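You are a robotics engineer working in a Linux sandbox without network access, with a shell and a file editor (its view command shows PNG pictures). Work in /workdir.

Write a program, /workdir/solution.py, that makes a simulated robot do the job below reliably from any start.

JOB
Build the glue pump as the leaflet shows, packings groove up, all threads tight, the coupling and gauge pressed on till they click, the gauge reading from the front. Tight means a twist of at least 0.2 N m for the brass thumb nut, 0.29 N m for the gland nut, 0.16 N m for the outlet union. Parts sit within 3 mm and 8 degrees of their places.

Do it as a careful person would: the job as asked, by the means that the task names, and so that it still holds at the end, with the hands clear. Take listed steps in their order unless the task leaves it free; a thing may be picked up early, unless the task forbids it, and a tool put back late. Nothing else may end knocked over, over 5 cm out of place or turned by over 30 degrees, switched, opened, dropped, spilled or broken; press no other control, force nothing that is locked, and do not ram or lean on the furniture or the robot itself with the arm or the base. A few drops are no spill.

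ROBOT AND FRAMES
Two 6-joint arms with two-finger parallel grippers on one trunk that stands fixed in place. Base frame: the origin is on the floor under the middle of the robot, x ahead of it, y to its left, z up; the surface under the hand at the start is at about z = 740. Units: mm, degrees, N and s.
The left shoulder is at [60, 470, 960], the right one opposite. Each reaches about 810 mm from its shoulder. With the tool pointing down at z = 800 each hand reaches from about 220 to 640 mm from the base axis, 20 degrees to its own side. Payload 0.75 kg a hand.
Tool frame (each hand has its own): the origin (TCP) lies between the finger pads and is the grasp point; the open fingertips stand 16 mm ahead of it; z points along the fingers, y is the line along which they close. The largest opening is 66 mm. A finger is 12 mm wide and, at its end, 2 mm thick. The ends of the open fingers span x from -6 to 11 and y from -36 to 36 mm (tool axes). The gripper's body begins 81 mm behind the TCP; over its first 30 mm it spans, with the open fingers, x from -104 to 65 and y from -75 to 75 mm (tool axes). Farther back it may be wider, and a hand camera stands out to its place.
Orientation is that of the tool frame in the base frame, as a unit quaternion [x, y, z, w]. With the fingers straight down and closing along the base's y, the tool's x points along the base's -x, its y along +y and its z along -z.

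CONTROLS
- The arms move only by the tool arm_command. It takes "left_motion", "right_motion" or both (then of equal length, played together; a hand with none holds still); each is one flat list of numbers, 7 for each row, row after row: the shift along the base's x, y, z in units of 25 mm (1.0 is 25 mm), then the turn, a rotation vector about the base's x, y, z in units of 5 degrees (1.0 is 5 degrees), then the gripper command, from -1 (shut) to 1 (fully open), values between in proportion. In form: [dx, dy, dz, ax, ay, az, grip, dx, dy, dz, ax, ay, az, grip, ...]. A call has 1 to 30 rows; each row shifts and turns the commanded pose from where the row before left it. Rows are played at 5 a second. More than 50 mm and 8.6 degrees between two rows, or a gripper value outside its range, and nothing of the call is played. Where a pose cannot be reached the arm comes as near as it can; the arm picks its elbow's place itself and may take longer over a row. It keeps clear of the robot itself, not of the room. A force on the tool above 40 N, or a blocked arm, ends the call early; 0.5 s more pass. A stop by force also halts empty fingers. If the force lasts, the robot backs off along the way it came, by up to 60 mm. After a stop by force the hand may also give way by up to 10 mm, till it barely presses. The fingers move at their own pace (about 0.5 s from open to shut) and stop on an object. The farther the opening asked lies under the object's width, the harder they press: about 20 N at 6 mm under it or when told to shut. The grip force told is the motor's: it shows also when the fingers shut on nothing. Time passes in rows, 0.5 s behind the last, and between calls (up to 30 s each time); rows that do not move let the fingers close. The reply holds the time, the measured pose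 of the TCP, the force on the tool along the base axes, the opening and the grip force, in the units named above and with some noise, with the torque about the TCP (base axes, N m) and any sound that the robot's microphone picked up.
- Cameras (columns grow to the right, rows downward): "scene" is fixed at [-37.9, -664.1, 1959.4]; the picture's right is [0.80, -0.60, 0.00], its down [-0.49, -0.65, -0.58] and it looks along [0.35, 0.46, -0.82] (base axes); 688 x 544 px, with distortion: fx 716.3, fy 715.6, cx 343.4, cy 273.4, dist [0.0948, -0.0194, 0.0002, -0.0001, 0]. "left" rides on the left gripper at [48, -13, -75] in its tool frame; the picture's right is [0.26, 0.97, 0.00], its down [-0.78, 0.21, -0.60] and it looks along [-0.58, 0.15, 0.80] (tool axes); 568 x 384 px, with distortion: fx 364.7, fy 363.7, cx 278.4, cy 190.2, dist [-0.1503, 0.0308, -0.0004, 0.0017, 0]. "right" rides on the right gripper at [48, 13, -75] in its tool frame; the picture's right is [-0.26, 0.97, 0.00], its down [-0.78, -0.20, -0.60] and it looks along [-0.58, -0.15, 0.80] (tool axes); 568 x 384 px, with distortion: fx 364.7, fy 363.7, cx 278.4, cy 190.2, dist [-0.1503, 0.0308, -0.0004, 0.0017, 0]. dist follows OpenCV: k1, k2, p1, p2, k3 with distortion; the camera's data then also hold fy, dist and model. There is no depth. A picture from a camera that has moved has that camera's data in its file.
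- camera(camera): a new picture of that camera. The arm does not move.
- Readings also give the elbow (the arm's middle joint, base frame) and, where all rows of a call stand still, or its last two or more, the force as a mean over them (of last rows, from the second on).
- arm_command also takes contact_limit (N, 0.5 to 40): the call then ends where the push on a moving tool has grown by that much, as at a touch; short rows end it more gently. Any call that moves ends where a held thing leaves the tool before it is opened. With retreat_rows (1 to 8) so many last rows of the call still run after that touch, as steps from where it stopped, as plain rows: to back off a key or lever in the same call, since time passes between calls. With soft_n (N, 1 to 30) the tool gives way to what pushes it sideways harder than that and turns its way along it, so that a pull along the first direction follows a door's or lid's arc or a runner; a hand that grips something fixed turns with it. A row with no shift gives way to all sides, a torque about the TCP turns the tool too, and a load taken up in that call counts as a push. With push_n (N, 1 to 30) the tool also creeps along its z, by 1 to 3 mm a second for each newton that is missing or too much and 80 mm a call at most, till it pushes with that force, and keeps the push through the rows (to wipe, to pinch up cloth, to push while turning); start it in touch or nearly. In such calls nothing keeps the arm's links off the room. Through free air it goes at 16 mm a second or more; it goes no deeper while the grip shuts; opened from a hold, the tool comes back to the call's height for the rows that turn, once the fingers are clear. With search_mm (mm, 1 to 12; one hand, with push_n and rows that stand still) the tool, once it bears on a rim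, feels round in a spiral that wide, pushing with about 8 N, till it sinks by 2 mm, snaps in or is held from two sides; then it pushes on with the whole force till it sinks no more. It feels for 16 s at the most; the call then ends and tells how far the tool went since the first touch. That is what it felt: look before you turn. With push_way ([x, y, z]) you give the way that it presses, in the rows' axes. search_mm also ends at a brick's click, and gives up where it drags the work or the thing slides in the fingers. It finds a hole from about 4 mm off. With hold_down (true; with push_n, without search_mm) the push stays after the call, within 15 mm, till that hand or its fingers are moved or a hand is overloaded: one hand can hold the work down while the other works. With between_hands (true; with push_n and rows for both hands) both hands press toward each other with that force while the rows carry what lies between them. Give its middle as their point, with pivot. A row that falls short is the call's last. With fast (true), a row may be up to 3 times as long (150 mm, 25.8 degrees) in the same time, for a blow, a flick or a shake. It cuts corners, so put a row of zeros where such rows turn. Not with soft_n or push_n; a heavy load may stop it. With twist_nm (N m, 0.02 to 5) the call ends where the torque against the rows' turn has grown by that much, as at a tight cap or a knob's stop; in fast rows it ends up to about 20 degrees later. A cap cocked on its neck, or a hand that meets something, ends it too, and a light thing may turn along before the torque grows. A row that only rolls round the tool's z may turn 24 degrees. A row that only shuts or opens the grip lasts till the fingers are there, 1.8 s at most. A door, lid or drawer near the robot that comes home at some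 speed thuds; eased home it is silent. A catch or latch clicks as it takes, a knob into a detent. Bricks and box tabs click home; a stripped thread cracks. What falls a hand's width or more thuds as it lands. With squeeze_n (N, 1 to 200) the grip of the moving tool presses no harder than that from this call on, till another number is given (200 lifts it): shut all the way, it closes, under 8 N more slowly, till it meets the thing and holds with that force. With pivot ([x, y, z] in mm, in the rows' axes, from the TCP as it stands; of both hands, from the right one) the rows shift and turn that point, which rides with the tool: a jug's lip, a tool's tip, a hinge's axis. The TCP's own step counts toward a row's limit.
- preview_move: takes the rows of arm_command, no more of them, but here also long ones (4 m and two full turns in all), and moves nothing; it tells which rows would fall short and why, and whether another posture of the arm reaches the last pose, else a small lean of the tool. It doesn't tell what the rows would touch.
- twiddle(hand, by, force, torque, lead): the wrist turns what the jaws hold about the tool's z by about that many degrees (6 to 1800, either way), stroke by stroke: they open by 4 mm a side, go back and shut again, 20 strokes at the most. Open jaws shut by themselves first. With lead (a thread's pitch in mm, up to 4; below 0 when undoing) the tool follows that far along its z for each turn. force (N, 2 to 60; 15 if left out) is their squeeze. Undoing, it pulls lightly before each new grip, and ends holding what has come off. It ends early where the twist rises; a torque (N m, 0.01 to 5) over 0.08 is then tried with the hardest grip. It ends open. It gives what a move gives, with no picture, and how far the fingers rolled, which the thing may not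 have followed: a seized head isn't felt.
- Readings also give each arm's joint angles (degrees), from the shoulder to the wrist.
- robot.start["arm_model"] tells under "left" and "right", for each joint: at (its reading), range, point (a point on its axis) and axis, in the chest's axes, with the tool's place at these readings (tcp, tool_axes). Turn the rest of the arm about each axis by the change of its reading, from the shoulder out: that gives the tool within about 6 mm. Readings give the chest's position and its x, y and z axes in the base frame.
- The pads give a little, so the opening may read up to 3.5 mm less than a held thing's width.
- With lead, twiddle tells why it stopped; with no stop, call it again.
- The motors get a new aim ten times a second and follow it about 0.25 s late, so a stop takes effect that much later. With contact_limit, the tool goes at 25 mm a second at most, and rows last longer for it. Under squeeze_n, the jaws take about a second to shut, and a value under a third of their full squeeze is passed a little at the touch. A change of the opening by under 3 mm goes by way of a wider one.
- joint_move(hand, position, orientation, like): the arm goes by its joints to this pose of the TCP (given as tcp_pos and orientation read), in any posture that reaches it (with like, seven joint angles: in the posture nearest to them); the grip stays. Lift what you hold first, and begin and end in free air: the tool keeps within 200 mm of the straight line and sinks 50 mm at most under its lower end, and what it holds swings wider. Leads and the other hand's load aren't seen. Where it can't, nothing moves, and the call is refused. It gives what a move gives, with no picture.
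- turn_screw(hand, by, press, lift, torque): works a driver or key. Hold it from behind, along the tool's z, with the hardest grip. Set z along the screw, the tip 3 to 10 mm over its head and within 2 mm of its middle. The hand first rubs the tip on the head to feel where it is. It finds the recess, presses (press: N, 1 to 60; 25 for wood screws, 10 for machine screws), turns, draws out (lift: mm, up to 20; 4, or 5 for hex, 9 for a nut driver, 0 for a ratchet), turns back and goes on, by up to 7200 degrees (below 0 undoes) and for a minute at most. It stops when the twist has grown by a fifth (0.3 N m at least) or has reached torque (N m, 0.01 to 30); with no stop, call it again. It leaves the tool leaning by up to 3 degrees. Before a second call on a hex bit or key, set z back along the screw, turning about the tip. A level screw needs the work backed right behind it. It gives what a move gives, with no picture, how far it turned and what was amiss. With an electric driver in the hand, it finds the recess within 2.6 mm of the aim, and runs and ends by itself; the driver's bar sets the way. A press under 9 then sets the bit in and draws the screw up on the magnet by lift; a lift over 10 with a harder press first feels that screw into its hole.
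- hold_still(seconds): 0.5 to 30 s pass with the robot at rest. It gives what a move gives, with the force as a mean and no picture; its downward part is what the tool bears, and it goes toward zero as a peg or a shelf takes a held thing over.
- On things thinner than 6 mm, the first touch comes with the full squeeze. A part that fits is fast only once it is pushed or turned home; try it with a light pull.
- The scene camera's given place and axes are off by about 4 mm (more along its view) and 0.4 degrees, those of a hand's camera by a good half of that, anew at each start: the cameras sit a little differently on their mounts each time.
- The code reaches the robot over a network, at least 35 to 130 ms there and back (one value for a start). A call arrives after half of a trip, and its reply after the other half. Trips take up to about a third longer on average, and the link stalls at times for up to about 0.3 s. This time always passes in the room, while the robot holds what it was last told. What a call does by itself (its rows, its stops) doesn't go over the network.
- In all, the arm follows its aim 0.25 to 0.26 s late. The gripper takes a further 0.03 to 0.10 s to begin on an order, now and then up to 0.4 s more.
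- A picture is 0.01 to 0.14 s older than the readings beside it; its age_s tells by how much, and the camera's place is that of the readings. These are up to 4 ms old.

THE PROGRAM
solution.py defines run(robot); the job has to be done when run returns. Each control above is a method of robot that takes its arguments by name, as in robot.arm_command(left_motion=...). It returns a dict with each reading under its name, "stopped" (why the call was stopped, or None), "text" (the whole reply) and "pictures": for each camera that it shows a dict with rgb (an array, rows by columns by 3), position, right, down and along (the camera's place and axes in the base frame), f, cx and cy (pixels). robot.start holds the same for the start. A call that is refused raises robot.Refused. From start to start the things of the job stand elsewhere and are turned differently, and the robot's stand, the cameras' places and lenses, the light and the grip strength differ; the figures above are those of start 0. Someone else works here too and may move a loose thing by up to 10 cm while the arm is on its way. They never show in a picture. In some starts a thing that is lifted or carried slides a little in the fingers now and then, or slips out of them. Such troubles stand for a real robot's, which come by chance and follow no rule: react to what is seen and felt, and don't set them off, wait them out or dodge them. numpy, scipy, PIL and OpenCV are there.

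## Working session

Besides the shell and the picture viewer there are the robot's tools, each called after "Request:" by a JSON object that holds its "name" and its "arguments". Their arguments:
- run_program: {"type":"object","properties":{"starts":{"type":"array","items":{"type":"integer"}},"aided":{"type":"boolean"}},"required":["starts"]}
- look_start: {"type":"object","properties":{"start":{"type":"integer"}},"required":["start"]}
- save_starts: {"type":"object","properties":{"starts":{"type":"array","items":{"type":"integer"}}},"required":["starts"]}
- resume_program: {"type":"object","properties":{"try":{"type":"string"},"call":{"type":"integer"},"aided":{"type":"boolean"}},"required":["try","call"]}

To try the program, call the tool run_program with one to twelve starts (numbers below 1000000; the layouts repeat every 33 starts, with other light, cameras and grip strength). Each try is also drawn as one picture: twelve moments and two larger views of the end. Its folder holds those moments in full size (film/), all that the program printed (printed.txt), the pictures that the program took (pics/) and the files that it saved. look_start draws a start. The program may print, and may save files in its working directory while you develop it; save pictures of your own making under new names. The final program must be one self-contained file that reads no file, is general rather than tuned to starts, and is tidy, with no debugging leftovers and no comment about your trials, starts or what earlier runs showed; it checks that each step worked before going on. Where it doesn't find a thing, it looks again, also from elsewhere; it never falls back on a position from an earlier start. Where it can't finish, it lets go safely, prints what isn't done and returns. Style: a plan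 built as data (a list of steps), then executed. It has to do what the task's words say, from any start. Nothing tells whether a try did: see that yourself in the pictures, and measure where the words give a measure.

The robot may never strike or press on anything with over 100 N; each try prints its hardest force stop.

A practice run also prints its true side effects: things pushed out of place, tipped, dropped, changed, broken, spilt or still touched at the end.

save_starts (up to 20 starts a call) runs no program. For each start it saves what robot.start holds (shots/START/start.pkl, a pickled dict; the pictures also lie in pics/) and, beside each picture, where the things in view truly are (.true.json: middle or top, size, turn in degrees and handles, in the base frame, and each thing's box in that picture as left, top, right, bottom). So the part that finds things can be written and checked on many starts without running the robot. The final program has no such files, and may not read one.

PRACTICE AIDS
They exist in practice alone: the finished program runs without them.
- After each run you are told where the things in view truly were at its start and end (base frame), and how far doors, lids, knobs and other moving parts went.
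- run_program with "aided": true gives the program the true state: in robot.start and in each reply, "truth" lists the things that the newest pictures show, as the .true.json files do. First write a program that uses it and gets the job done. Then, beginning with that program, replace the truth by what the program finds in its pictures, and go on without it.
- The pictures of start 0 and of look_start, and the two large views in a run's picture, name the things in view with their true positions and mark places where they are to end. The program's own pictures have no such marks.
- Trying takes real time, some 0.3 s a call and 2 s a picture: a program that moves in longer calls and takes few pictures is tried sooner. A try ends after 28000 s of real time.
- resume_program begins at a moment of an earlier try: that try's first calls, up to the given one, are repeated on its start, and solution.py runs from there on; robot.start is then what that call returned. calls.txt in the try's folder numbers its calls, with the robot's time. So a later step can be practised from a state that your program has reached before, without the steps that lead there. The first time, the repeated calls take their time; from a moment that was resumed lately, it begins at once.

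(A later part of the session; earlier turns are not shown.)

```bash
cd /workdir; cat src/d_world.py
```

```text
from c_sight import *
from scipy.optimize import linear_sum_assignment


# ------------------------------------------------------------------ the table

AT_TIPS = 48
# Boxes that hold the right hand behind its fingers: their spans along the tool's axes, and a spacing for points on them.
HAND = [((-18, 19), (-76, 76), (-100, -71), 6.5), ((19, 42), (-26, 26), (-100, -81), 7), ((41, 66), (2, 24), (-93, -70), 6),
        ((-24, 24), (-58, 58), (-100, -84), 7), ((-30, 30), (-44, 44), (-110, -94), 9), ((-40, -18), (-22, 22), (-100, -82), 7),
        ((-110, -18), (-30, 30), (-140, -89), 14), ((-35, 35), (-35, 35), (-220, -100), 18)]


class Sighting:
    """Where one picture showed a part, kept in the camera's frame so that calibration can move it."""

    def __init__(self, view, body, merit, landmark=None):
        self.view, self.kind, self.merit, self.landmark = view, body.kind, merit, landmark
        self.local = (body.mark() - view.eye) @ view.axes

    def ray(self):
        return self.view.axes @ self.local

    def place(self):
        ray = self.ray()
        return self.view.eye + ray * (TABLE + self.kind.mark[2] - self.view.eye[2]) / ray[2] - self.kind.mark

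    def belongs_to(self, bodies):
        """Whether it is a seeming ball on or behind one of these bodies, as a hole or the end of a rod may be."""
        top, foot = self.place() + 2 * CIRCLE + self.kind.mark, self.place() + 7 * CIRCLE + UP
        return self.kind.ball and any(body.blocks(top, self.view.eye).any() or body.blocks(foot, self.view.eye).mean() > 0.6
                                      for body in bodies if not body.kind.ball)


def calibrate(arms, sightings, tolerance):
    """Fits the arms' joint and camera errors, and the landmarks' places, to the sightings."""
    landmarks = list({id(s.landmark): s.landmark for s in sightings}.values())
    prior = np.tile(np.array([0.6, 0.6, 0.6, 2, 2, 2, 1.5, 1.5, 1.5, 0.3, 0.3, 0.3, 5, 1.5, 1.5]), 2) ** -2
    for _ in range(3):
        normal = np.diag(np.r_[prior, np.full(2 * len(landmarks), 1e-4)])
        pull = np.r_[-prior * np.concatenate([arm.errors for arm in arms]), np.zeros(2 * len(landmarks))]
        for sighting in sightings:
            view, ray = sighting.view, sighting.ray()
            depth, lever = norm(ray), view.eye + ray - view.at
            sight = np.outer(ray, ray) / depth ** 2
            whiten = (np.eye(3) - sight) / (0.1 + depth / 1200) + sight / (depth * (0.01 + depth / 1500 / sighting.kind.face[2]))
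            miss = whiten @ (sighting.landmark.mark() - view.eye - ray)
            rates, first, own = np.zeros((3, len(pull))), 15 * arms.index(view.arm), 30 + 2 * landmarks.index(sighting.landmark)
            rates[:, first:first + 15] = np.c_[np.radians(view.jacobian[:3] + cross(view.jacobian[3:].T, lever).T),
                                               view.hand, np.radians(cross(view.hand.T, ray).T), np.eye(3)]
            rates[:, own:own + 2] = -np.eye(3)[:, :2]
            rates, weight = whiten @ rates, 1 / (1 + miss @ miss / tolerance ** 2)
            normal += weight * rates.T @ rates
            pull += weight * rates.T @ miss
            sighting.miss = miss
        step = np.linalg.solve(normal, pull)
        for arm, change in zip(arms, step[:30].reshape(2, 15)):
            arm.errors += change
        for landmark, change in zip(landmarks, step[30:].reshape(-1, 2)):
            landmark.base[:2] += change
        for view in {s.view for s in sightings}:
            view.place()
    return normal


def gather(sightings, radius):
    """Gives the sightings of one part a common landmark; returns those seen more than once."""
    kept, left = [], [(s, s.place()) for s in sightings]
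    while left:
        groups = [[(s, p) for s, p in left if s.kind is seed.kind and norm(p - at) < radius] for seed, at in left]
        group = max(groups, key=lambda members: sum(s.merit for s, _ in members))
        if len(group) < 2:
            break
        landmark = Body(group[0][0].kind, np.median([p for _, p in group], 0))
        for sighting, _ in group:
            sighting.landmark = landmark
            kept.append(sighting)
        left = [(s, p) for s, p in left if not any(s is member for member, _ in group)]
    return kept


def sightings_in(view, kinds):
    """All that looks like one of these kinds of part, the likeliest first."""
    found = []
    for score, guess in view.candidates(kinds):
        core = guess.kind.pieces[0][0] if guess.kind.pieces else guess.kind
        body = view.fit(Body(core, guess.base), reach=2, doubt=(5, 5, 4, 1, 1, 1))
        if score * body.support > 0.1:
            found.append(Sighting(view, Body(guess.kind, body.base, body.axes), score * body.support))
    found.sort(key=lambda s: -s.merit * (0.3 if s.kind.ball else 1))
    kept = []
    for sighting in found:
        ray = sighting.ray() / norm(sighting.ray())
        rivals = [other for other in kept if norm(cross(ray, other.ray())) < 0.8 * other.kind.face[2] + 5]
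        if all(other.kind.ball or (sighting.merit > 0.7 * other.merit and not sighting.kind.ball) for other in rivals):
            kept.append(sighting)
    return kept


def name_parts(sightings, kinds):
    """One place for each of the kinds listed, so that the sightings agree best with them."""
    spots = []
    for sighting in sorted(sightings, key=lambda s: -s.merit):
        near = [spot for spot in spots if norm(spot[0].place() - sighting.place()) < 12]
        near[0].append(sighting) if near else spots.append([sighting])
    merits = np.array([[sum(s.merit for s in spot if s.kind is kind) for kind in kinds] for spot in spots])
    parts = []
    for row, column in zip(*linear_sum_assignment(np.sqrt(merits.reshape(-1, len(kinds))), maximize=True)):
        if merits[row, column] > 0.17:
            own = [s for s in spots[row] if s.kind is kinds[column]]
            parts.append(Body(kinds[column], np.average([s.place() for s in own], 0, [s.merit ** 3 for s in own])))
    return parts


class World:
    """What is known of the table: the parts, the wall, the leaflet and the arms' errors."""

    CELL = 5.0
    GRID = np.dstack([*np.mgrid[150:900:CELL, -650:850:CELL], np.full((150, 300), TABLE)])

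    def __init__(self, arms):
        self.arms, self.parts, self.pump = arms, [], None
        self.bare = np.zeros(self.GRID.shape[:2], bool)

    def take_stock(self, views, sightings):
        """Calibrates the arms on the survey's pictures and lists their parts; tells whether all were found."""
        clear = [s for s in sightings if s.merit > 0.25 and not s.kind.ball]
        for radius, tolerance in (30, 15), (20, 6), (10, 3), (5, 2):
            calibrate(self.arms, gather(clear, radius), tolerance)
        kinds = [FOOT] + [kind for kind, count in LOOSE.items() for _ in range(count)]
        for _ in range(2):
            self.parts = name_parts([s for s in sightings if not s.belongs_to(self.parts)], kinds)
            for part in self.parts:
                self.find_heading(part, views)
        anchors = []
        for part in self.parts:
            for kind, at in part.kind.pieces or [(part.kind, (0, 0, 0))]:
                landmark = Body(kind, part.point(*at), part.axes) if part.kind.pieces else part
                anchors += self.anchors(views, landmark, [other for other in self.parts if other is not part])
        calibrate(self.arms, anchors, 2)
        for part in self.parts:
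            if part.kind.pieces:
                self.refit(part, views)
        self.map_table(views)
        self.pump = next((part for part in self.parts if part.kind is FOOT), None)
        if self.pump:
            shown, edgy = sum(self.ground_in(view).astype(int) for view in views)
            self.marked, self.surveyed = ndimage.binary_dilation(edgy > 0.35 * shown), copy.deepcopy((self.pump.base, self.pump.axes))
        return len(self.parts) == len(kinds)

    @staticmethod
    def anchors(views, landmark, others):
        """The close, clear sightings of a landmark."""
        mark = landmark.mark()
        others = [other for other in others if norm(other.base - landmark.base) < other.kind.radius + other.kind.height + 30]
        for view in views:
            if not landmark.kind.ball and norm(mark - view.eye) < 480 and view.shows(view.pixels(mark[None]))[0]:
                body = view.fit(landmark, others, doubt=(2, 2, 3, 0.2, 0.2, 1))
                if body.support > 0.45 and body.shown > 0.7:
                    yield Sighting(view, body, body.support, landmark)

    @staticmethod
    def find_heading(part, views):
        near = [view for view in views if norm(part.mark() - view.eye) < 480] or views
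        if part.kind is GAUGE:
            part.axes = spin(np.argmax(sum(view.needle(part) for view in near)) - NEEDLE)
        elif part.kind.pieces:
            part.axes = spin(np.argmax(sum(view.turned_to_fit(part) for view in near)))

    @staticmethod
    def refit(part, views):
        fits = [view.fit(part, reach=2) for view in views if norm(part.mark() - view.eye) < 480]
        best = max(fits + [part], key=lambda fit: fit.support * fit.shown)
        part.base, part.axes = best.base, best.axes

    def map_table(self, views):
        """Finds the bare table, and from it the wall at its end and the leaflet."""
        x, y = self.GRID[..., 0], self.GRID[..., 1]
        surely = (x > 380) & (y > -400) & (y < 580) & ((x < 570) | (abs(y - 50) > 280))
        for view in views:
            pixels = view.pixels(self.GRID)
            seen = view.shows(pixels) & (norm(self.GRID - view.eye, axis=2) < 520)
            colours = sample(cv2.blur(view.rgb, (3, 3)), pixels)
            table = seen & (likeness(colours, view.table_colour())["table"] > 0.5) & (colours.min(2) < 235)
            if (seen & surely).sum() > 500 and table[seen & surely].mean() > 0.4:
                self.bare |= ndimage.binary_opening(table, iterations=2)
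        ends = (y[0] > 560) & (self.bare[(x[:, 0] > 350) & (x[:, 0] < 750)].mean(0) < 0.25)
        self.wall = y[0][ends].min(initial=850) - self.CELL
        taken = ~self.bare
        for *at, radius, _ in pillars_of(self.parts):
            taken &= norm(self.GRID[..., :2] - at, axis=2) > radius + 12
        leaflet = ndimage.binary_opening(taken & (x > 530) & (y > -300) & (y < 400), iterations=5)
        leaflet = leaflet.astype(np.uint8)
        if leaflet.any():
            cv2.fillConvexPoly(leaflet, cv2.convexHull(cv2.findNonZero(leaflet)), 1)
        self.from_leaflet = (ndimage.distance_transform_edt(1 - leaflet) - ndimage.distance_transform_edt(leaflet)) * self.CELL
        self.from_clutter = (ndimage.distance_transform_edt(~ndimage.binary_opening(taken, iterations=2)) - 0.5) * self.CELL

    def distances(self, field, points):
        return ndimage.map_coordinates(field, ((points[:, :2] - self.GRID[0, 0, :2]) / self.CELL).T, order=1, mode="nearest")

    def room(self, points):
        """How far these points keep from the wall and the leaflet, which leans back."""
        leaflet = self.distances(self.from_leaflet, points) + np.minimum((points[:, 2] - TABLE) / 5, 15)
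        return min((self.wall - points[:, 1]).min(), leaflet.min())

    def crowding(self, points, pillars):
        """A penalty for these points of a hand coming near the pillars, other clutter, the wall or the leaflet."""
        height = points[:, 2] - TABLE
        gaps = [np.maximum(self.distances(self.from_clutter, points), height - 13).min() + 4, height[AT_TIPS:].min() + 4]
        aside, over = gaps_between(points, pillars, 8, 6)
        gap = min(gaps + [np.maximum(aside, 1.5 * over).min(initial=99)])
        return max(8 - gap, 0) ** 2 * 1.5 + 300 * max(1 - gap, 0) + max(35 - self.room(points), 0) ** 2 / 10

    def from_plate(self, points):
        """How far outside the edge of the pump's plate these points lie."""
        return (abs((points - self.pump.point(*PLATE_MIDDLE)) @ self.pump.axes[:, :2]) - PLATE_HALF).max(-1)

    def ground(self, points):
        """The spots of the table, or of the pump's foot, under these points."""
        return points * [1, 1, 0] + np.multiply.outer(TABLE + PLATE * (self.from_plate(points) < -7), UP)

    def ground_in(self, view):
        """The cells of the ground that the view shows clear of the known parts, and those of them that show an edge."""
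        clear, cells = view.free.copy(), self.ground(self.GRID)
        for part in self.parts:
            for x, y, radius, top in part.columns():
                if part is not self.pump or top > TABLE + PLATE + 1:
                    rims = [[x, y, z] + (radius + 3) * CIRCLE for z in (self.ground(np.array([x, y, 0]))[2], top + 2)]
                    cv2.fillConvexPoly(clear, cv2.convexHull(view.pixels(np.vstack(rims)).astype(np.int32)), 0)
        pixels = view.pixels(cells)
        shown = (sample(cv2.erode(clear, np.ones((9, 9))), pixels) > 0) & (norm(cells - view.eye, axis=2) < 520)
        return np.array([shown, shown & (sample(cv2.dilate(norm(view.field, axis=2), np.ones((5, 5))), pixels) > 0.4)])

    def strays(self, view):
        """Spots of the ground on which the view shows something new."""
        (base, axes), cells = self.surveyed, self.GRID.reshape(-1, 3)
        cells = np.where(self.from_plate(cells)[:, None] < 20, base + (cells - self.pump.base) @ self.pump.axes @ axes.T, cells)
        marked = self.distances(self.marked * 1.0, cells).reshape(self.marked.shape) > 0.5
        found = self.ground_in(view)[1] & ~marked & (self.from_clutter > 6)
        labels = ndimage.label(ndimage.binary_dilation(found, iterations=2))[0] * found
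        sizes = np.bincount(labels[found], minlength=1)
        return [self.ground(self.GRID[labels == label].mean(0)) for label in np.argsort(-sizes)[:5] if sizes[label] > 3]

    def free_spots(self, part, wanted, *ways):
        """A few places on the bare table, with the wanted room round them, well within the reach of the arms."""
        spots = self.GRID[::4, ::4].reshape(-1, 3)
        room = np.minimum(self.distances(self.from_clutter, spots), spots[:, 0] - 230)
        for *at, radius, top in pillars_of(self.parts):
            room = np.minimum(room, norm(spots[:, :2] - at, axis=1) - radius - min(top - TABLE, 90) / 3)
        room -= part.kind.radius
        costs = np.maximum(wanted - room, 0) ** 2 / 5 + 1e4 * (room < 12) + norm(spots - part.base, axis=1) / 50
        for arm, lean in ways:
            reach = norm((spots - arm.shoulder)[:, :2], axis=1) - WRIST * np.sin(np.radians(abs(lean)))
            costs += np.maximum(reach - 500, 0) ** 2 / 150
        for _ in range(3):
            spot = spots[costs.argmin()]
            if costs.min() < 1e4:
                yield spot
            costs += 1e4 * (norm(spots - spot, axis=1) < 60)


def pillars_of(bodies):
    return np.vstack([np.zeros((0, 4))] + [body.columns() for body in bodies])


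def gaps_between(points, pillars, wide, high):
    """How far beside and above each pillar each point lies, for those that may come that near."""
    points = points[points[:, 2] < pillars[:, 3].max(initial=0) + high]
    reach = pillars[:, 2:3] + wide
    near = (pillars[:, :2] + reach > points[:, :2].min(0, initial=1e4)) & (pillars[:, :2] - reach < points[:, :2].max(0, initial=-1e4))
    x, y, radius, top = pillars[near.all(1)].T[:, :, None]
    return np.hypot(points[:, 0] - x, points[:, 1] - y) - radius, points[:, 2] - top


@lru_cache(None)
def hand_points(opening, side):
    """Points over the surface of that side's hand, in the tool's frame; the first AT_TIPS of them lie on the fingertips."""
    stations = np.array([[np.interp(-z, -FINGER[:, 0], column) for column in FINGER.T] for z in np.arange(16, -60, -6)])
    points = [[(x, finger * (opening / 2 + y), z) for z, x0, x1, *ys in stations for x in np.linspace(x0, x1, 4)
               for y in ys for finger in (-1, 1)]]
    for *spans, step in HAND:
        ticks = [np.linspace(low, high, int((high - low) / step) + 2) for low, high in spans]
        grid = np.stack(np.meshgrid(*ticks), -1).reshape(-1, 3)
        outside = (grid[:, 2] == spans[2][1]) | np.isin(grid[:, 0], spans[0]) | np.isin(grid[:, 1], spans[1])
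        points.append(grid[outside] * [1, -side, 1])
    return np.vstack(points)
```

```bash
cd /workdir; sed -n 1,270p src/e_hands.py
```

```text
from d_world import *
from collections import namedtuple
from itertools import islice, product


# ------------------------------------------------------------------ looking, picking and placing

SURVEY = [(460, 140, 990, -75, 15), (425, 205, 1010, -110, -20), (275, 210, 1005, -75, -15), (270, 110, 1000, -15, -15),
          (290, 390, 1025, -20, -20), (325, 405, 955, 75, -10), (500, 400, 990, 70, -15), (385, 460, 1000, 25, -10),
          (510, 480, 1000, -45, -15), (520, 310, 1005, -15, 15)]
PARK = (310, 420, 1040, -15, 0)
TIPS = 16.0
STRIDE = 10
BEARINGS = np.arange(0, 360, STRIDE)
LEANS = (0, 8, -12, 15, 22, 29, 36, 43, 50, 57)
KNOCKED, FALLEN = 160, 180


def into_body(arm, joints):
    """How far each point of the hand lies behind, and below, the edge of the room that the robot keeps round its body."""
    position, axes, _ = arm.forward(joints)
    x, y, z = (position + hand_points(WIDEST, arm.side) @ axes.T).T
    return np.array([183 - x, np.where(abs(abs(y) - 470) < 130, 940, 840) - z])


class Grip:
    """How an upright part is held: its width there, and the fingertips' height above its underside."""

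    def __init__(self, width, height, spare=14.0, squeeze=200, x=3.5, y=0.0):
        self.width, self.height, self.open, self.squeeze = width, height, min(width + spare, WIDEST), squeeze
        self.x, self.y = x, y

    def holds(self, opening):
        return max(self.width - 4, 2) < opening < self.width + 2.5

    def tool_at(self, body, axes):
        """Where the tool stands with the lowest corner of its tips at the grip's height."""
        lean = -axes[2, 0]
        return body.base + (self.height + 4.7 * abs(lean) - 4.5 * lean ** 2) * UP - axes @ [self.x + 4.5 * lean, self.y, TIPS]


class TurningGrip(Grip):
    """How a part that has fallen over is held: across its axis, at that height on it."""

    def tool_at(self, body, axes):
        tips = body.point(0, 0, self.height) + 3 * axes[:, 2]
        tips[2] = max(tips[2], TABLE + 1.5 + 4.7 * abs(axes[2, 0]))
        return tips - axes @ [4.4, 0, TIPS]


GRIPS = {SEAT: Grip(30, 10.5), LARGE_BALL: Grip(19, 6), CAGE: Grip(37, 22), CYLINDER: Grip(44, 65),
         GASKET: Grip(4.8, 3.5, squeeze=6, x=4.4, y=25), PISTON: Grip(12, 80), CASTING: Grip(36, 26), NUT: Grip(27, 6.5),
         RING: Grip(26, 2), BLUE: Grip(26, 2), WHITE: Grip(26, 2), GLAND: Grip(46, 9), COUPLING: Grip(22, 8),
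         SMALL_BALL: Grip(14, 4), UNION: Grip(30, 18.5), GAUGE: Grip(44, 18)}
TURNING_GRIPS = {kind: TurningGrip(grip.width, kind.height / 2) for kind, grip in GRIPS.items()}
TURNING_GRIPS.update({CYLINDER: TurningGrip(47.5, 38, 18), PISTON: TurningGrip(12, 36), NUT: TurningGrip(27, 10),
                      COUPLING: TurningGrip(22, 10), UNION: TurningGrip(30, 17), GAUGE: TurningGrip(44, 21)})

# take, put: the tool's axes at both ends. where: the part as it is to be put.
Move = namedtuple("Move", "arm grip take put where")
# part: as it stood when it was taken. held: the same in the tool's frame.
Load = namedtuple("Load", "move part held")


class Hands:
    """The two arms at the table."""

    def __init__(self, robot):
        self.robot, self.heard = robot, []
        self.arms = [Arm(robot, name, self.heard) for name in ("left", "right")]
        self.world = World(self.arms)
        self.active, self.load, self.views, self.mirages = None, None, {}, []
        self.failures, self.setbacks = 0, []

    def look(self, arm):
        reply = self.robot.camera(camera=arm.name)
        arm.listen(reply)
        self.views[arm] = View(arm, reply["pictures"][arm.name])
        return self.views[arm]

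    @staticmethod
    def listed_pose(arm, x, y, z, bearing, lean):
        return np.array([x, arm.side * y, z], float), hand_axes(arm.side * bearing, lean)

    def survey(self):
        """Looks over the whole table, and once more from other places if a part is missing."""
        views, sightings = [], []
        for arm in self.arms:
            arm.regain_aim()
        self.arms[1].go(self.arms[1].swing(*self.listed_pose(self.arms[1], *PARK)))
        for shift in (0, 0, 0, 0, 0), (-15, 35, -25, 22, -3):
            for arm in self.arms:
                for pose in SURVEY:
                    try:
                        arm.go(arm.swing(*self.listed_pose(arm, *np.add(pose, shift))), rest=2)
                    except Stopped:
                        arm.regain_aim()
                    views.append(self.look(arm))
                    sightings += sightings_in(views[-1], [*LOOSE, FOOT])
                arm.go(arm.swing(*self.listed_pose(arm, *PARK)))
            if self.world.take_stock(views, sightings):
                break
        note("survey", views=len(views), found=len(self.world.parts), wall=self.world.wall)
        if not self.world.pump:
            raise Impasse("the pump foot was not found")

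    def bodies(self, but=None):
        return [body for body in self.world.parts if body is not but]

    # ---------------------------------------------------------- getting about

    def hull(self, arm, opening):
        """Points over the hand and what it holds, in the tool's frame."""
        points = hand_points(round(opening), arm.side)
        if not self.load:
            return points
        held = self.load.held
        rims = np.vstack([[x, y, z] + radius * CIRCLE for x, y, radius, top in held.kind.columns() for z in (0, top)])
        return np.vstack([points, held.base + rims @ held.axes.T])

    def park(self):
        if self.active:
            self.travel(self.active, *self.listed_pose(self.active, *PARK), WIDEST)
            self.active = None

    def travel(self, arm, position, axes, opening=None, rest=1):
        """Goes up, across and down again. A load is carried no higher than it has to be."""
        if arm is not self.active:
            self.park()
        self.active = arm
        points, pillars = self.hull(arm, max(arm.opening, opening or 0)), pillars_of(self.bodies())

        def clear_height(joints):
            hull, (behind, below) = arm.hull(joints, points), into_body(arm, joints)
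            aside, over = gaps_between(hull, pillars, 22, 1e3)
            return arm.truly(joints)[0][2] + max(TABLE + 32 - hull[:, 2].min(), 20 - over[aside < 22].min(initial=1e3),
                                                 below[behind > 2].max(initial=-1e3) + 5)

        (at, turned), height = arm.pose(), clear_height(arm.joints)
        if at[2] < height - 8:
            arm.go(arm.line(arm.within_reach(np.r_[at[:2], height], turned), turned, 25), rest=0, learn=False)
        arm.regain_aim()
        arm.grip = arm.grip if opening is None else opening
        track = self.track(arm, position, axes, points)
        poses = [arm.truly(joints)[:2] for joints in track]
        along = np.cumsum([0] + [norm((b[0] - a[0])[:2]) + norm(turn_between(a[1], b[1])) for a, b in zip(poses, poses[1:])])
        heights, levels = np.array([clear_height(joints) for joints in track]), np.array([at[2] for at, _ in poses])
        if self.load:
            levels[1:-1] = TABLE
        else:
            levels = np.maximum(levels, np.minimum(levels + np.minimum(along, along[-1] - along) / 2, TABLE + 145))
        heights = (np.maximum(heights, levels) - 1.2 * np.maximum(abs(along - along[:, None]) - 20, 0)).max(1)
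        path = [arm.solve(arm.within_reach(np.r_[at[:2], height], turned), turned, joints)
                for (at, turned), height, joints in zip(poses, heights, track)]
        arm.go(path[int(heights[0] < levels[0] + 8):] + arm.line(position, axes, 25, path[-1]), rest)

    def track(self, arm, position, axes, points):
        """Motor angles for the way across: direct, or else drawn back from the wall and the leaflet."""
        track = [arm.joints] + arm.swing(position, axes)
        room = [self.world.room(arm.hull(joints, points)) for joints in track]
        if min(room) < min(room[0], room[-1], 33) - 3:
            (at, turned), limits = arm.pose(), np.array([450, self.world.wall - 150, 2000])
            track = [arm.joints] + arm.line(np.minimum(at, limits), turned, 38)
            track += arm.swing(np.minimum(position, limits), axes, track[-1])
            track += arm.line(position, axes, 38, track[-1])
        return track

    # ---------------------------------------------------------- choosing a hold

    def misgivings(self, arm, position, axes, radius):
        """A penalty for poses like those in which the present step has failed before."""
        return sum((45 * np.exp(-(norm(turn_between(axes, turned)) / 30) ** 2) + 12 * (abs(lean_of(axes) - lean_of(turned)) < 4))
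                   * np.exp(-(norm((position - at)[:2]) / radius) ** 2) for other, at, turned in self.setbacks if other is arm)

    def awkwardness(self, arm, lean, body, grip, bodies, bearings, rise=40.0):
        """For each of the bearings, what speaks against holding the body so; 100 is too much."""
        points, costs = hand_points(round(grip.open), arm.side), np.full(len(bearings), 1000.0)
        pillars = pillars_of(bodies)
        pillars = pillars[norm(pillars[:, :2] - body.base[:2], axis=1) > 4]
        for index, bearing in enumerate(bearings):
            axes = hand_axes(bearing, lean)
            position = grip.tool_at(body, axes)
            wrist = position - WRIST * axes[:, 2] - arm.shoulder
            stretch = max(norm(wrist), norm(wrist + rise * UP))
            if stretch < REACH + 13 and norm(wrist[:2]) > 130:
                try:
                    joints = arm.solve(position, axes)
                except Trouble:
                    continue
                margin = np.minimum(joints - arm.limits[:, 0], arm.limits[:, 1] - joints)
                costs[index] = (max(stretch - 530, 0) ** 2 / 100 + (np.maximum(25 - margin, 0) ** 2).sum() / 4
                                + max(28 - joints[4], 0) ** 2 / 3 + max(into_body(arm, joints).min(0).max() + 6, 0) ** 2
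                                + abs(joints[5]) / 50 + abs(joints[3]) / 10 + self.misgivings(arm, position, axes, 70)
                                + self.world.crowding(arm.hull(joints, points), pillars))
        return costs

    def best_hold(self, grip, body, bodies):
        """The handiest way to hold a round body: (cost, arm, the tool's axes)."""
        choices = []
        for lean in LEANS:
            if all(cost > lean ** 2 / 40 for cost, _, _ in choices):
                for arm in self.arms:
                    costs = self.awkwardness(arm, lean, body, grip, bodies, BEARINGS, 25) + lean ** 2 / 40 + 8 * (arm is not self.active)
                    choices.append((costs.min(), arm, hand_axes(BEARINGS[costs.argmin()], lean)))
        return min(choices, key=lambda choice: choice[0])

    @staticmethod
    def best_leg(kind, take, put):
        """The cheapest pair of bearings that leaves the part turned as wanted: (cost, to take, to put)."""
        total = take[:, None] + put + 1e4 * ((BEARINGS[:, None] - BEARINGS) % (kind.period or STRIDE) != 0)
        first, second = np.unravel_index(total.argmin(), total.shape)
        return total.min(), BEARINGS[first], BEARINGS[second]

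    def plan_move(self, part, goal, rise):
        """How to bring an upright part to goal, or first to a free spot from which that is easier."""
        kind, grip, bodies = part.kind, GRIPS[part.kind], self.bodies(part)
        take, put, choices = {}, {}, []
        for lean in LEANS:
            if choices and min(choice[0][0] for choice in choices) < min(lean ** 2 / 30, lean ** 2 / 125 + 25):
                break
            for way in ((arm, lean) for arm in self.arms):
                take[way] = self.awkwardness(*way, part, grip, bodies, part.heading() + BEARINGS) + lean ** 2 / 125
                put[way] = self.awkwardness(*way, goal, grip, bodies, goal.heading() + BEARINGS, rise)
                put[way] += lean ** 2 / 40 + max(lean - 30, 0) ** 2 / 3
                choices.append((self.best_leg(kind, take[way], put[way]), way, goal))
        leg, way, where = min(choices, key=lambda choice: choice[0])
        least = leg[0] - 25
        for leans in product((-90, 22, 36), repeat=2):
            giver, taker = (min(costs, key=lambda way: costs[way].min() + 1e4 * (way[1] < lean)) for costs, lean in zip((take, put), leans))
            if take[giver].min() + put[taker].min() + 30 * (max(leans) > 0) > least:
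                continue
            for spot in self.world.free_spots(part, 35, giver, taker):
                down, up = (self.awkwardness(*way, Body(kind, spot), grip, bodies, BEARINGS) for way in (giver, taker))
                for steps in range(len(BEARINGS) if kind.period else 1):
                    first = self.best_leg(kind, take[giver], np.roll(down, -steps))
                    total = first[0] + self.best_leg(kind, np.roll(up, -steps), put[taker])[0] + taker[1] ** 2 / 125
                    if total < least:
                        least, leg, way, where = total, first, giver, Body(kind, spot, spin(BEARINGS[steps]))
        note("plan", kind=kind.name, arm=way[0].name, lean=way[1], cost=leg[0], relay=None if where is goal else where.base)
        if leg[0] > 500:
            raise Trouble(f"no hand can move the {kind.name} to its place")
        return Move(way[0], grip, hand_axes(part.heading() + leg[1], way[1]), hand_axes(where.heading() + leg[2], way[1]), where)

    def plan_turn(self, part):
        """How to bring a part that has fallen over nearer to standing: the hand leans one way to take it, the other to put it."""
        kind, grip, bodies, choices = part.kind, TURNING_GRIPS[part.kind], self.bodies(part), []

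        def costs(arm, side, change, body, headings):
            return self.awkwardness(arm, 7 + side * change / 2, body, grip, bodies, headings + 90 - 90 * side)

        headings = BEARINGS if part.tilt() > 160 else np.array([part.heading()])
        for arm, rest in product(self.arms, kind.rests()):
            change = np.clip(part.tilt() - rest[0], 0, 92)
            takes = {side: costs(arm, side, -change, part, headings) for side in (1, -1)}
            if not -10 < part.tilt() - rest[0] < 105 or rest[0] > 160 or min(map(min, takes.values())) > 500:
                continue
            for spot in self.world.free_spots(part, 60, (arm, 0)):
                body, onward = resting(kind, rest, 0, spot), 0
                if rest[0]:
                    onward = 30 + np.min([costs(*way, -min(rest[0], 92), body, BEARINGS) for way in product(self.arms, (1, -1))], 0)
                for side, take in takes.items():
                    put = costs(arm, side, change, body, BEARINGS) + onward
                    first, second, back = headings[take.argmin()], BEARINGS[put.argmin()], 90 - 90 * side
                    choices.append((take.min() + put.min(), Move(arm, grip, hand_axes(first + back, 7 - side * change / 2),
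                                    hand_axes(second + back, 7 + side * change / 2), resting(kind, rest, second, spot))))
        cost, move = min(choices, key=lambda choice: choice[0], default=(1e4, None))
        note("turn", kind=kind.name, cost=cost, tilt=part.tilt(), to=move and (move.arm.name, round(move.where.tilt()), move.where.base, round(move.take[2, 0], 2)))
        if cost > 800:
            raise Trouble(f"no hand can stand the {kind.name} up again")
        return move
```

```bash
cd /workdir; sed -n 270,520p src/e_hands.py
```

```text
        return move

    # ---------------------------------------------------------- looking closely

    def look_from(self, arm, poses, body, worth, onward=None):
        """Takes a picture of the body from the best of these (position, axes, merit) that has a clear way onward.

        worth rates what each would show.
        """
        opening = arm.opening if self.load else WIDEST
        view, points = self.views[arm].imagined(arm.joints, opening), self.hull(arm, opening)
        pillars, choices = pillars_of(self.bodies(body) + [body]), []
        near = [other for other in self.bodies(body) if norm((other.base - body.base)[:2]) < other.kind.radius + other.kind.height]
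        for wanted, axes, merit in poses:
            position = arm.within_reach(wanted, axes, REACH - 10)
            try:
                joints = arm.solve(position, axes)
            except Trouble:
                continue
            held = [self.in_world(self.load.held, position, axes)] if self.load else []
            margin = np.minimum(joints - arm.limits[:, 0], arm.limits[:, 1] - joints).min()
            hull, shifts = arm.hull(joints, points), [0] if onward is None else np.outer([0, 0.35, 0.7], onward - position)
            choices.append((merit * worth(view.imagined(joints, opening), near + held) - 4 * max(10 - margin, 0) ** 2
                            - self.misgivings(arm, position, axes, 20) / 2
                            - max(self.world.crowding(hull + shift, pillars) for shift in shifts) - max(20 - joints[4], 0) ** 2
                            - max(into_body(arm, joints).min(0).max() + 4, 0) ** 2, position, axes))
        if not choices:
            raise Trouble(f"the {arm.name} hand cannot look at the {body.kind.name}")
        self.travel(arm, *max(choices, key=lambda choice: choice[0])[1:], None if self.load else WIDEST, rest=2)
        return self.look(arm)

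    def look_at(self, arm, body, axes):
        """Takes a close, steep picture of the body, if that can be with the tool turned like these axes."""
        spot, turns = np.r_[body.middle()[:2], body.columns()[:, 3].max()], [(axes, 1)]
        if axes[2, 0] < -0.2:
            outward = heading(spot - arm.shoulder)
            turns += [(hand_axes(bearing_of(axes)), 0.9)]
            turns += [(hand_axes(outward, lean) @ spin(roll), 0.75) for lean in (20, 42) for roll in (-150, 150)]
        poses = [(spot + turned @ [max(22, body.kind.radius) + x, y, -z], turned, merit * (1 - np.hypot(x, y) / 150))
                 for turned, merit in turns for x in (-20, 0, 20) for y in (-20, 0, 20) for z in (50, 75, 105, 140)]

        def worth(view, others):
            sight = view.eye - spot
            return 700 * view.edges(body, others, 8)[3] * max(sight[2], 0) ** 1.5 / norm(sight) ** 2

        return self.look_from(arm, poses, body, worth)

    def vantages(self, spot):
        """Places from which to look for something near that spot, and then anywhere."""
        arm = min(self.arms, key=lambda arm: norm(spot - arm.shoulder))
        for swerve, back, height in (0, 70, 980), (-70, 110, 990), (70, 110, 990), (0, 190, 1010), (0, 0, 1000):
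            axes = hand_axes(heading(spot - arm.shoulder) + swerve, -12)
            position = np.r_[np.clip(spot[:2] + back * axes[:2, 0], [260, -600], [500, self.world.wall - 140]), height]
            yield arm, arm.within_reach(position, axes, REACH - 15), axes
        for arm in sorted(self.arms, key=lambda other: other is not arm):
            for pose in SURVEY:
                yield arm, *self.listed_pose(arm, *pose)

    def find_pump(self):
        """Finds the pump anew from above, for it may have been shifted."""
        pump = self.world.pump
        for vantage in islice(self.vantages(pump.point(*PLATE_MIDDLE)), 1, 5):
            self.travel(*vantage, WIDEST, rest=2)
            view, stood = self.look(vantage[0]), Body(pump.kind, [*pump.base[:2], TABLE], pump.axes)
            plate = view.plate_near(stood)
            seen = view.best_fit([stood] + [plate.turned(by * UP, plate.base) for by in range(-4, 5, 2)], self.bodies(pump), reach=10)
            note("refind", view, seen, moved=seen.base - pump.base, yaw=wrap(seen.heading() - pump.heading()))
            if seen.support > 0.35 and seen.evidence > 15:
                pump.base, pump.axes = seen.base, spin(seen.heading())
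                return

    def search_for(self, kind, spot, unrest):
        """Finds a part that is no longer where it was, however it lies."""
        for vantage in self.vantages(spot):
            self.travel(*vantage, WIDEST, rest=2)
            view = self.look(vantage[0])
            found = [view.lying_at(kind, stray, self.bodies(), 8 + kind.height / 4, kind.rests(max(unrest, KNOCKED)))
                     for stray in self.world.strays(view)]
            found = [body for body in found if view.has_colour(body)]
            found += [view.fit(Body(kind, sighting.place()), self.bodies()) for sighting in sightings_in(view, [*LOOSE, FOOT])
                      if sighting.kind is kind and sighting.merit > 0.15 and not sighting.belongs_to(self.bodies())]
            note("search", view, *found, ev=[round(body.evidence) for body in found])
            taken = [(at, 10) for at in self.mirages] + [(body.middle(), 0.8 * (body.kind.face[2] + kind.face[2])) for body in self.bodies()]
            found = [body for body in found if (body.support > 0.45 or body.evidence > 35) and body.shown > 0.6
                     and all(norm(body.middle() - at) > gap for at, gap in taken) and self.world.room(body.base[None]) > 3]
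            if found:
                part = max(found, key=lambda body: body.evidence * (1 + 0.3 * (body.tilt() < 25)))
                part.unrest = max(unrest, KNOCKED * (part.tilt() > 25))
                if part.tilt() < 25:
                    self.world.find_heading(part, [view])
                self.world.parts.append(part)
                return part
        doubtful, self.mirages = self.mirages, []
        raise (Trouble if doubtful else Impasse)(f"the {kind.name} was not found")

    def see_closely(self, arm, part, axes):
        """The part as a close picture shows it."""
        view, kind = self.look_at(arm, part, axes), part.kind
        if kind.ball:  # its shadow has an edge too, so the fit starts from all round
            shifts = [shift + height * UP for shift in (0 * UP, *4 * CIRCLE[::2], *8 * CIRCLE) for height in {0, 8 * bool(part.unrest)}]
            seen = view.best_fit([Body(kind, part.base + shift) for shift in shifts], self.bodies(part), reach=2)
        else:
            seen = view.best_fit(part.swivelled(60), self.bodies(part), reach=8)
        if len(kind.rests(part.unrest)) > 1:
            sight, ground = part.middle() - view.eye, self.world.ground(part.middle())
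            spot = view.eye + sight * (ground - view.eye)[2] / sight[2]
            seen = view.lying_at(kind, spot, self.bodies(part), 10, kind.rests(part.unrest))
            if not 25 < seen.tilt() < 160:
                seen.axes = spin(part.heading() - seen.heading()) @ seen.axes
        if kind is GAUGE and seen.tilt() < 25:
            self.world.find_heading(seen, [view])
        note("pick", view, seen, moved=seen.base - part.base, yaw=seen.heading(), tilt=seen.tilt(), truth=lab_truth(self.robot, seen))
        return seen

    # ---------------------------------------------------------- taking and leaving

    def forget(self, part):
        """Forgets a part that is not where, or not as, it was believed to be."""
        self.world.parts.remove(part)
        self.mirages.append(part.middle())

    def fetch(self, part, goal, rise):
        """Takes the part so that it can be put at goal, first standing it up or handing it over if need be."""
        for _ in range(12):
            try:
                move = self.plan_turn(part) if part.tilt() > 25 else self.plan_move(part, goal, rise)
            except Trouble:
                self.forget(part)
                raise
            seen = self.see_closely(move.arm, part, move.take)
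            if seen.support < (0.4 if part.kind.ball else 0.28) - 0.01 * self.failures - 0.02 * min(len(self.mirages), 3):
                self.forget(part)
                part = self.search_for(part.kind, part.base, part.unrest)
                continue
            turned, tipped = wrap(seen.heading() - part.heading()), seen.tilt() - part.tilt()
            part.base, part.axes = seen.base, seen.axes
            if abs(turned) < 12 and abs(tipped) < 12:
                self.pick(part, move._replace(take=spin(turned) @ move.take))
                if move.where is goal:
                    return
                self.set_down(move.where, move.put)
        raise Trouble(f"the {part.kind.name} could not be picked up")

    def reach_round(self, arm, part, grip, axes):
        """Brings the open fingers down on both sides of the part."""
        position = grip.tool_at(part, axes)
        self.travel(arm, np.r_[position[:2], part.columns()[:, 3].max() + 11 - (axes @ [grip.x, 0, TIPS])[2]], axes, grip.open)
        if arm.pose()[0][2] > position[2] + 50:
            arm.go(arm.line(position + 20 * UP, axes, 15))
        arm.trim(np.zeros(3), position, 0.9)
        arm.descend(np.zeros(3), position)

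    @staticmethod
    def close_on(arm, part, grip):
        arm.set_grip(0, squeeze_n=grip.squeeze)
        if not grip.holds(arm.opening):
            raise Trouble(f"the fingers did not close on the {part.kind.name}")

    @staticmethod
    def open_off(arm, part, grip):
        position, axes = arm.pose()
        arm.set_grip(grip.width + 10)
        arm.lift(max(part.columns()[:, 3].max() + 12 - (position + TIPS * axes[:, 2])[2], 12), 15, learn=False)

    def pick(self, part, move):
        arm, unrest, part.unrest = move.arm, part.unrest, max(part.unrest, KNOCKED)
        self.reach_round(arm, part, move.grip, move.take)
        position, turned = arm.pose()
        self.close_on(arm, part, move.grip)
        note("grip", opening=arm.opening, force=arm.reply[arm.name + "_finger_force"], miss=position - move.grip.tool_at(part, move.take))
        part.unrest, base = unrest, (part.base - position) @ turned * [1, 0, 1] + [0, move.grip.y, 0]
        self.world.parts.remove(part)
        self.load = Load(move, part, Body(part.kind, base, turned.T @ part.axes))
        arm.expect_new_load()
        arm.lift(32, 12)

    def turn_load(self, rise):
        """Chooses anew the side from which the held part is to be put in its place."""
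        arm, grip, _, put, where = move = self.load.move
        bearings = bearing_of(put) + np.arange(0, 360, where.kind.period or STRIDE)
        costs = self.awkwardness(arm, lean_of(put), where, grip, self.bodies(), bearings, rise)
        self.load = self.load._replace(move=move._replace(put=hand_axes(bearings[costs.argmin()], lean_of(put))))

    def set_down(self, where, axes):
        arm, part, point = self.active, self.load.part, self.load.held.base
        self.travel(arm, where.base + 14 * UP - axes @ point, axes)
        arm.descend(point, where.base + 0.5 * UP)
        part.base, part.axes = where.base, where.axes
        self.world.parts.append(part)
        self.let_go()

    def put_aside(self):
        """Sets the load down on a free spot of the table, lying as it did when it was taken."""
        (arm, grip, take, _, _), part, _ = self.load
        lean, rest = lean_of(take), min(part.kind.rests(), key=lambda rest: abs(rest[0] - part.tilt()))
        choices = [(cost, bearing, spot) for spot in self.world.free_spots(part, 35, (arm, lean)) for cost, bearing in
                   zip(self.awkwardness(arm, lean, resting(part.kind, rest, 0, spot), grip, self.bodies(), BEARINGS), BEARINGS)]
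        if not choices:
            raise Trouble("there is no free spot on the table")
        _, bearing, spot = min(choices, key=lambda choice: choice[0])
        facing = part.heading() + bearing - bearing_of(take)
        self.set_down(resting(part.kind, rest, facing, spot), hand_axes(bearing, lean))

    def back_off(self):
        """Opens fingers that carry nothing, and rises a little."""
        arm = self.active
        if arm:
            self.load = None if arm.is_empty() else self.load
            if arm.grip == 0 and not self.load:
                arm.set_grip(arm.opening + 10)
            arm.lift(15, 5, learn=False)

    def withdraw(self):
        """Leaves the hands empty and clear of the work."""
        for self.failures in range(3):
            try:
                if self.failures or self.load or self.active and self.active.grip == 0:
                    self.back_off()
                if self.load:
                    self.put_aside()
                return self.park()
            except Trouble as trouble:
                print(f"While withdrawing: {trouble}")

    def let_go(self):
        (move, _, held), self.load = self.load, None
        move.arm.expect_new_load()
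        self.open_off(move.arm, self.in_world(held, *move.arm.pose()), move.grip)

    @staticmethod
    def in_world(held, position, axes):
        return Body(held.kind, position + axes @ held.base, axes @ held.axes)

    def see_held(self, view):
        """Learns from the picture how the part sits in the fingers."""
        held = self.load.held
        seen = self.in_world(held, view.at, view.hand)
        if held.kind.ball:
            return seen  # it mirrors the fingers, and shows no clear edge between them
        seen = view.in_fingers(seen)
        if held.kind is GAUGE:
            seen.axes = spin(wrap(np.argmax(view.needle(seen)) - NEEDLE - seen.heading())) @ seen.axes
        base, axes = (seen.base - view.at) @ view.hand, view.hand.T @ seen.axes
        note("held", view, seen, moved=base - held.base, tilt=turn_between(held.axes, axes))
        if seen.support > 0.33:
            held.base, held.axes = base, axes
        return self.in_world(held, view.at, view.hand)
```

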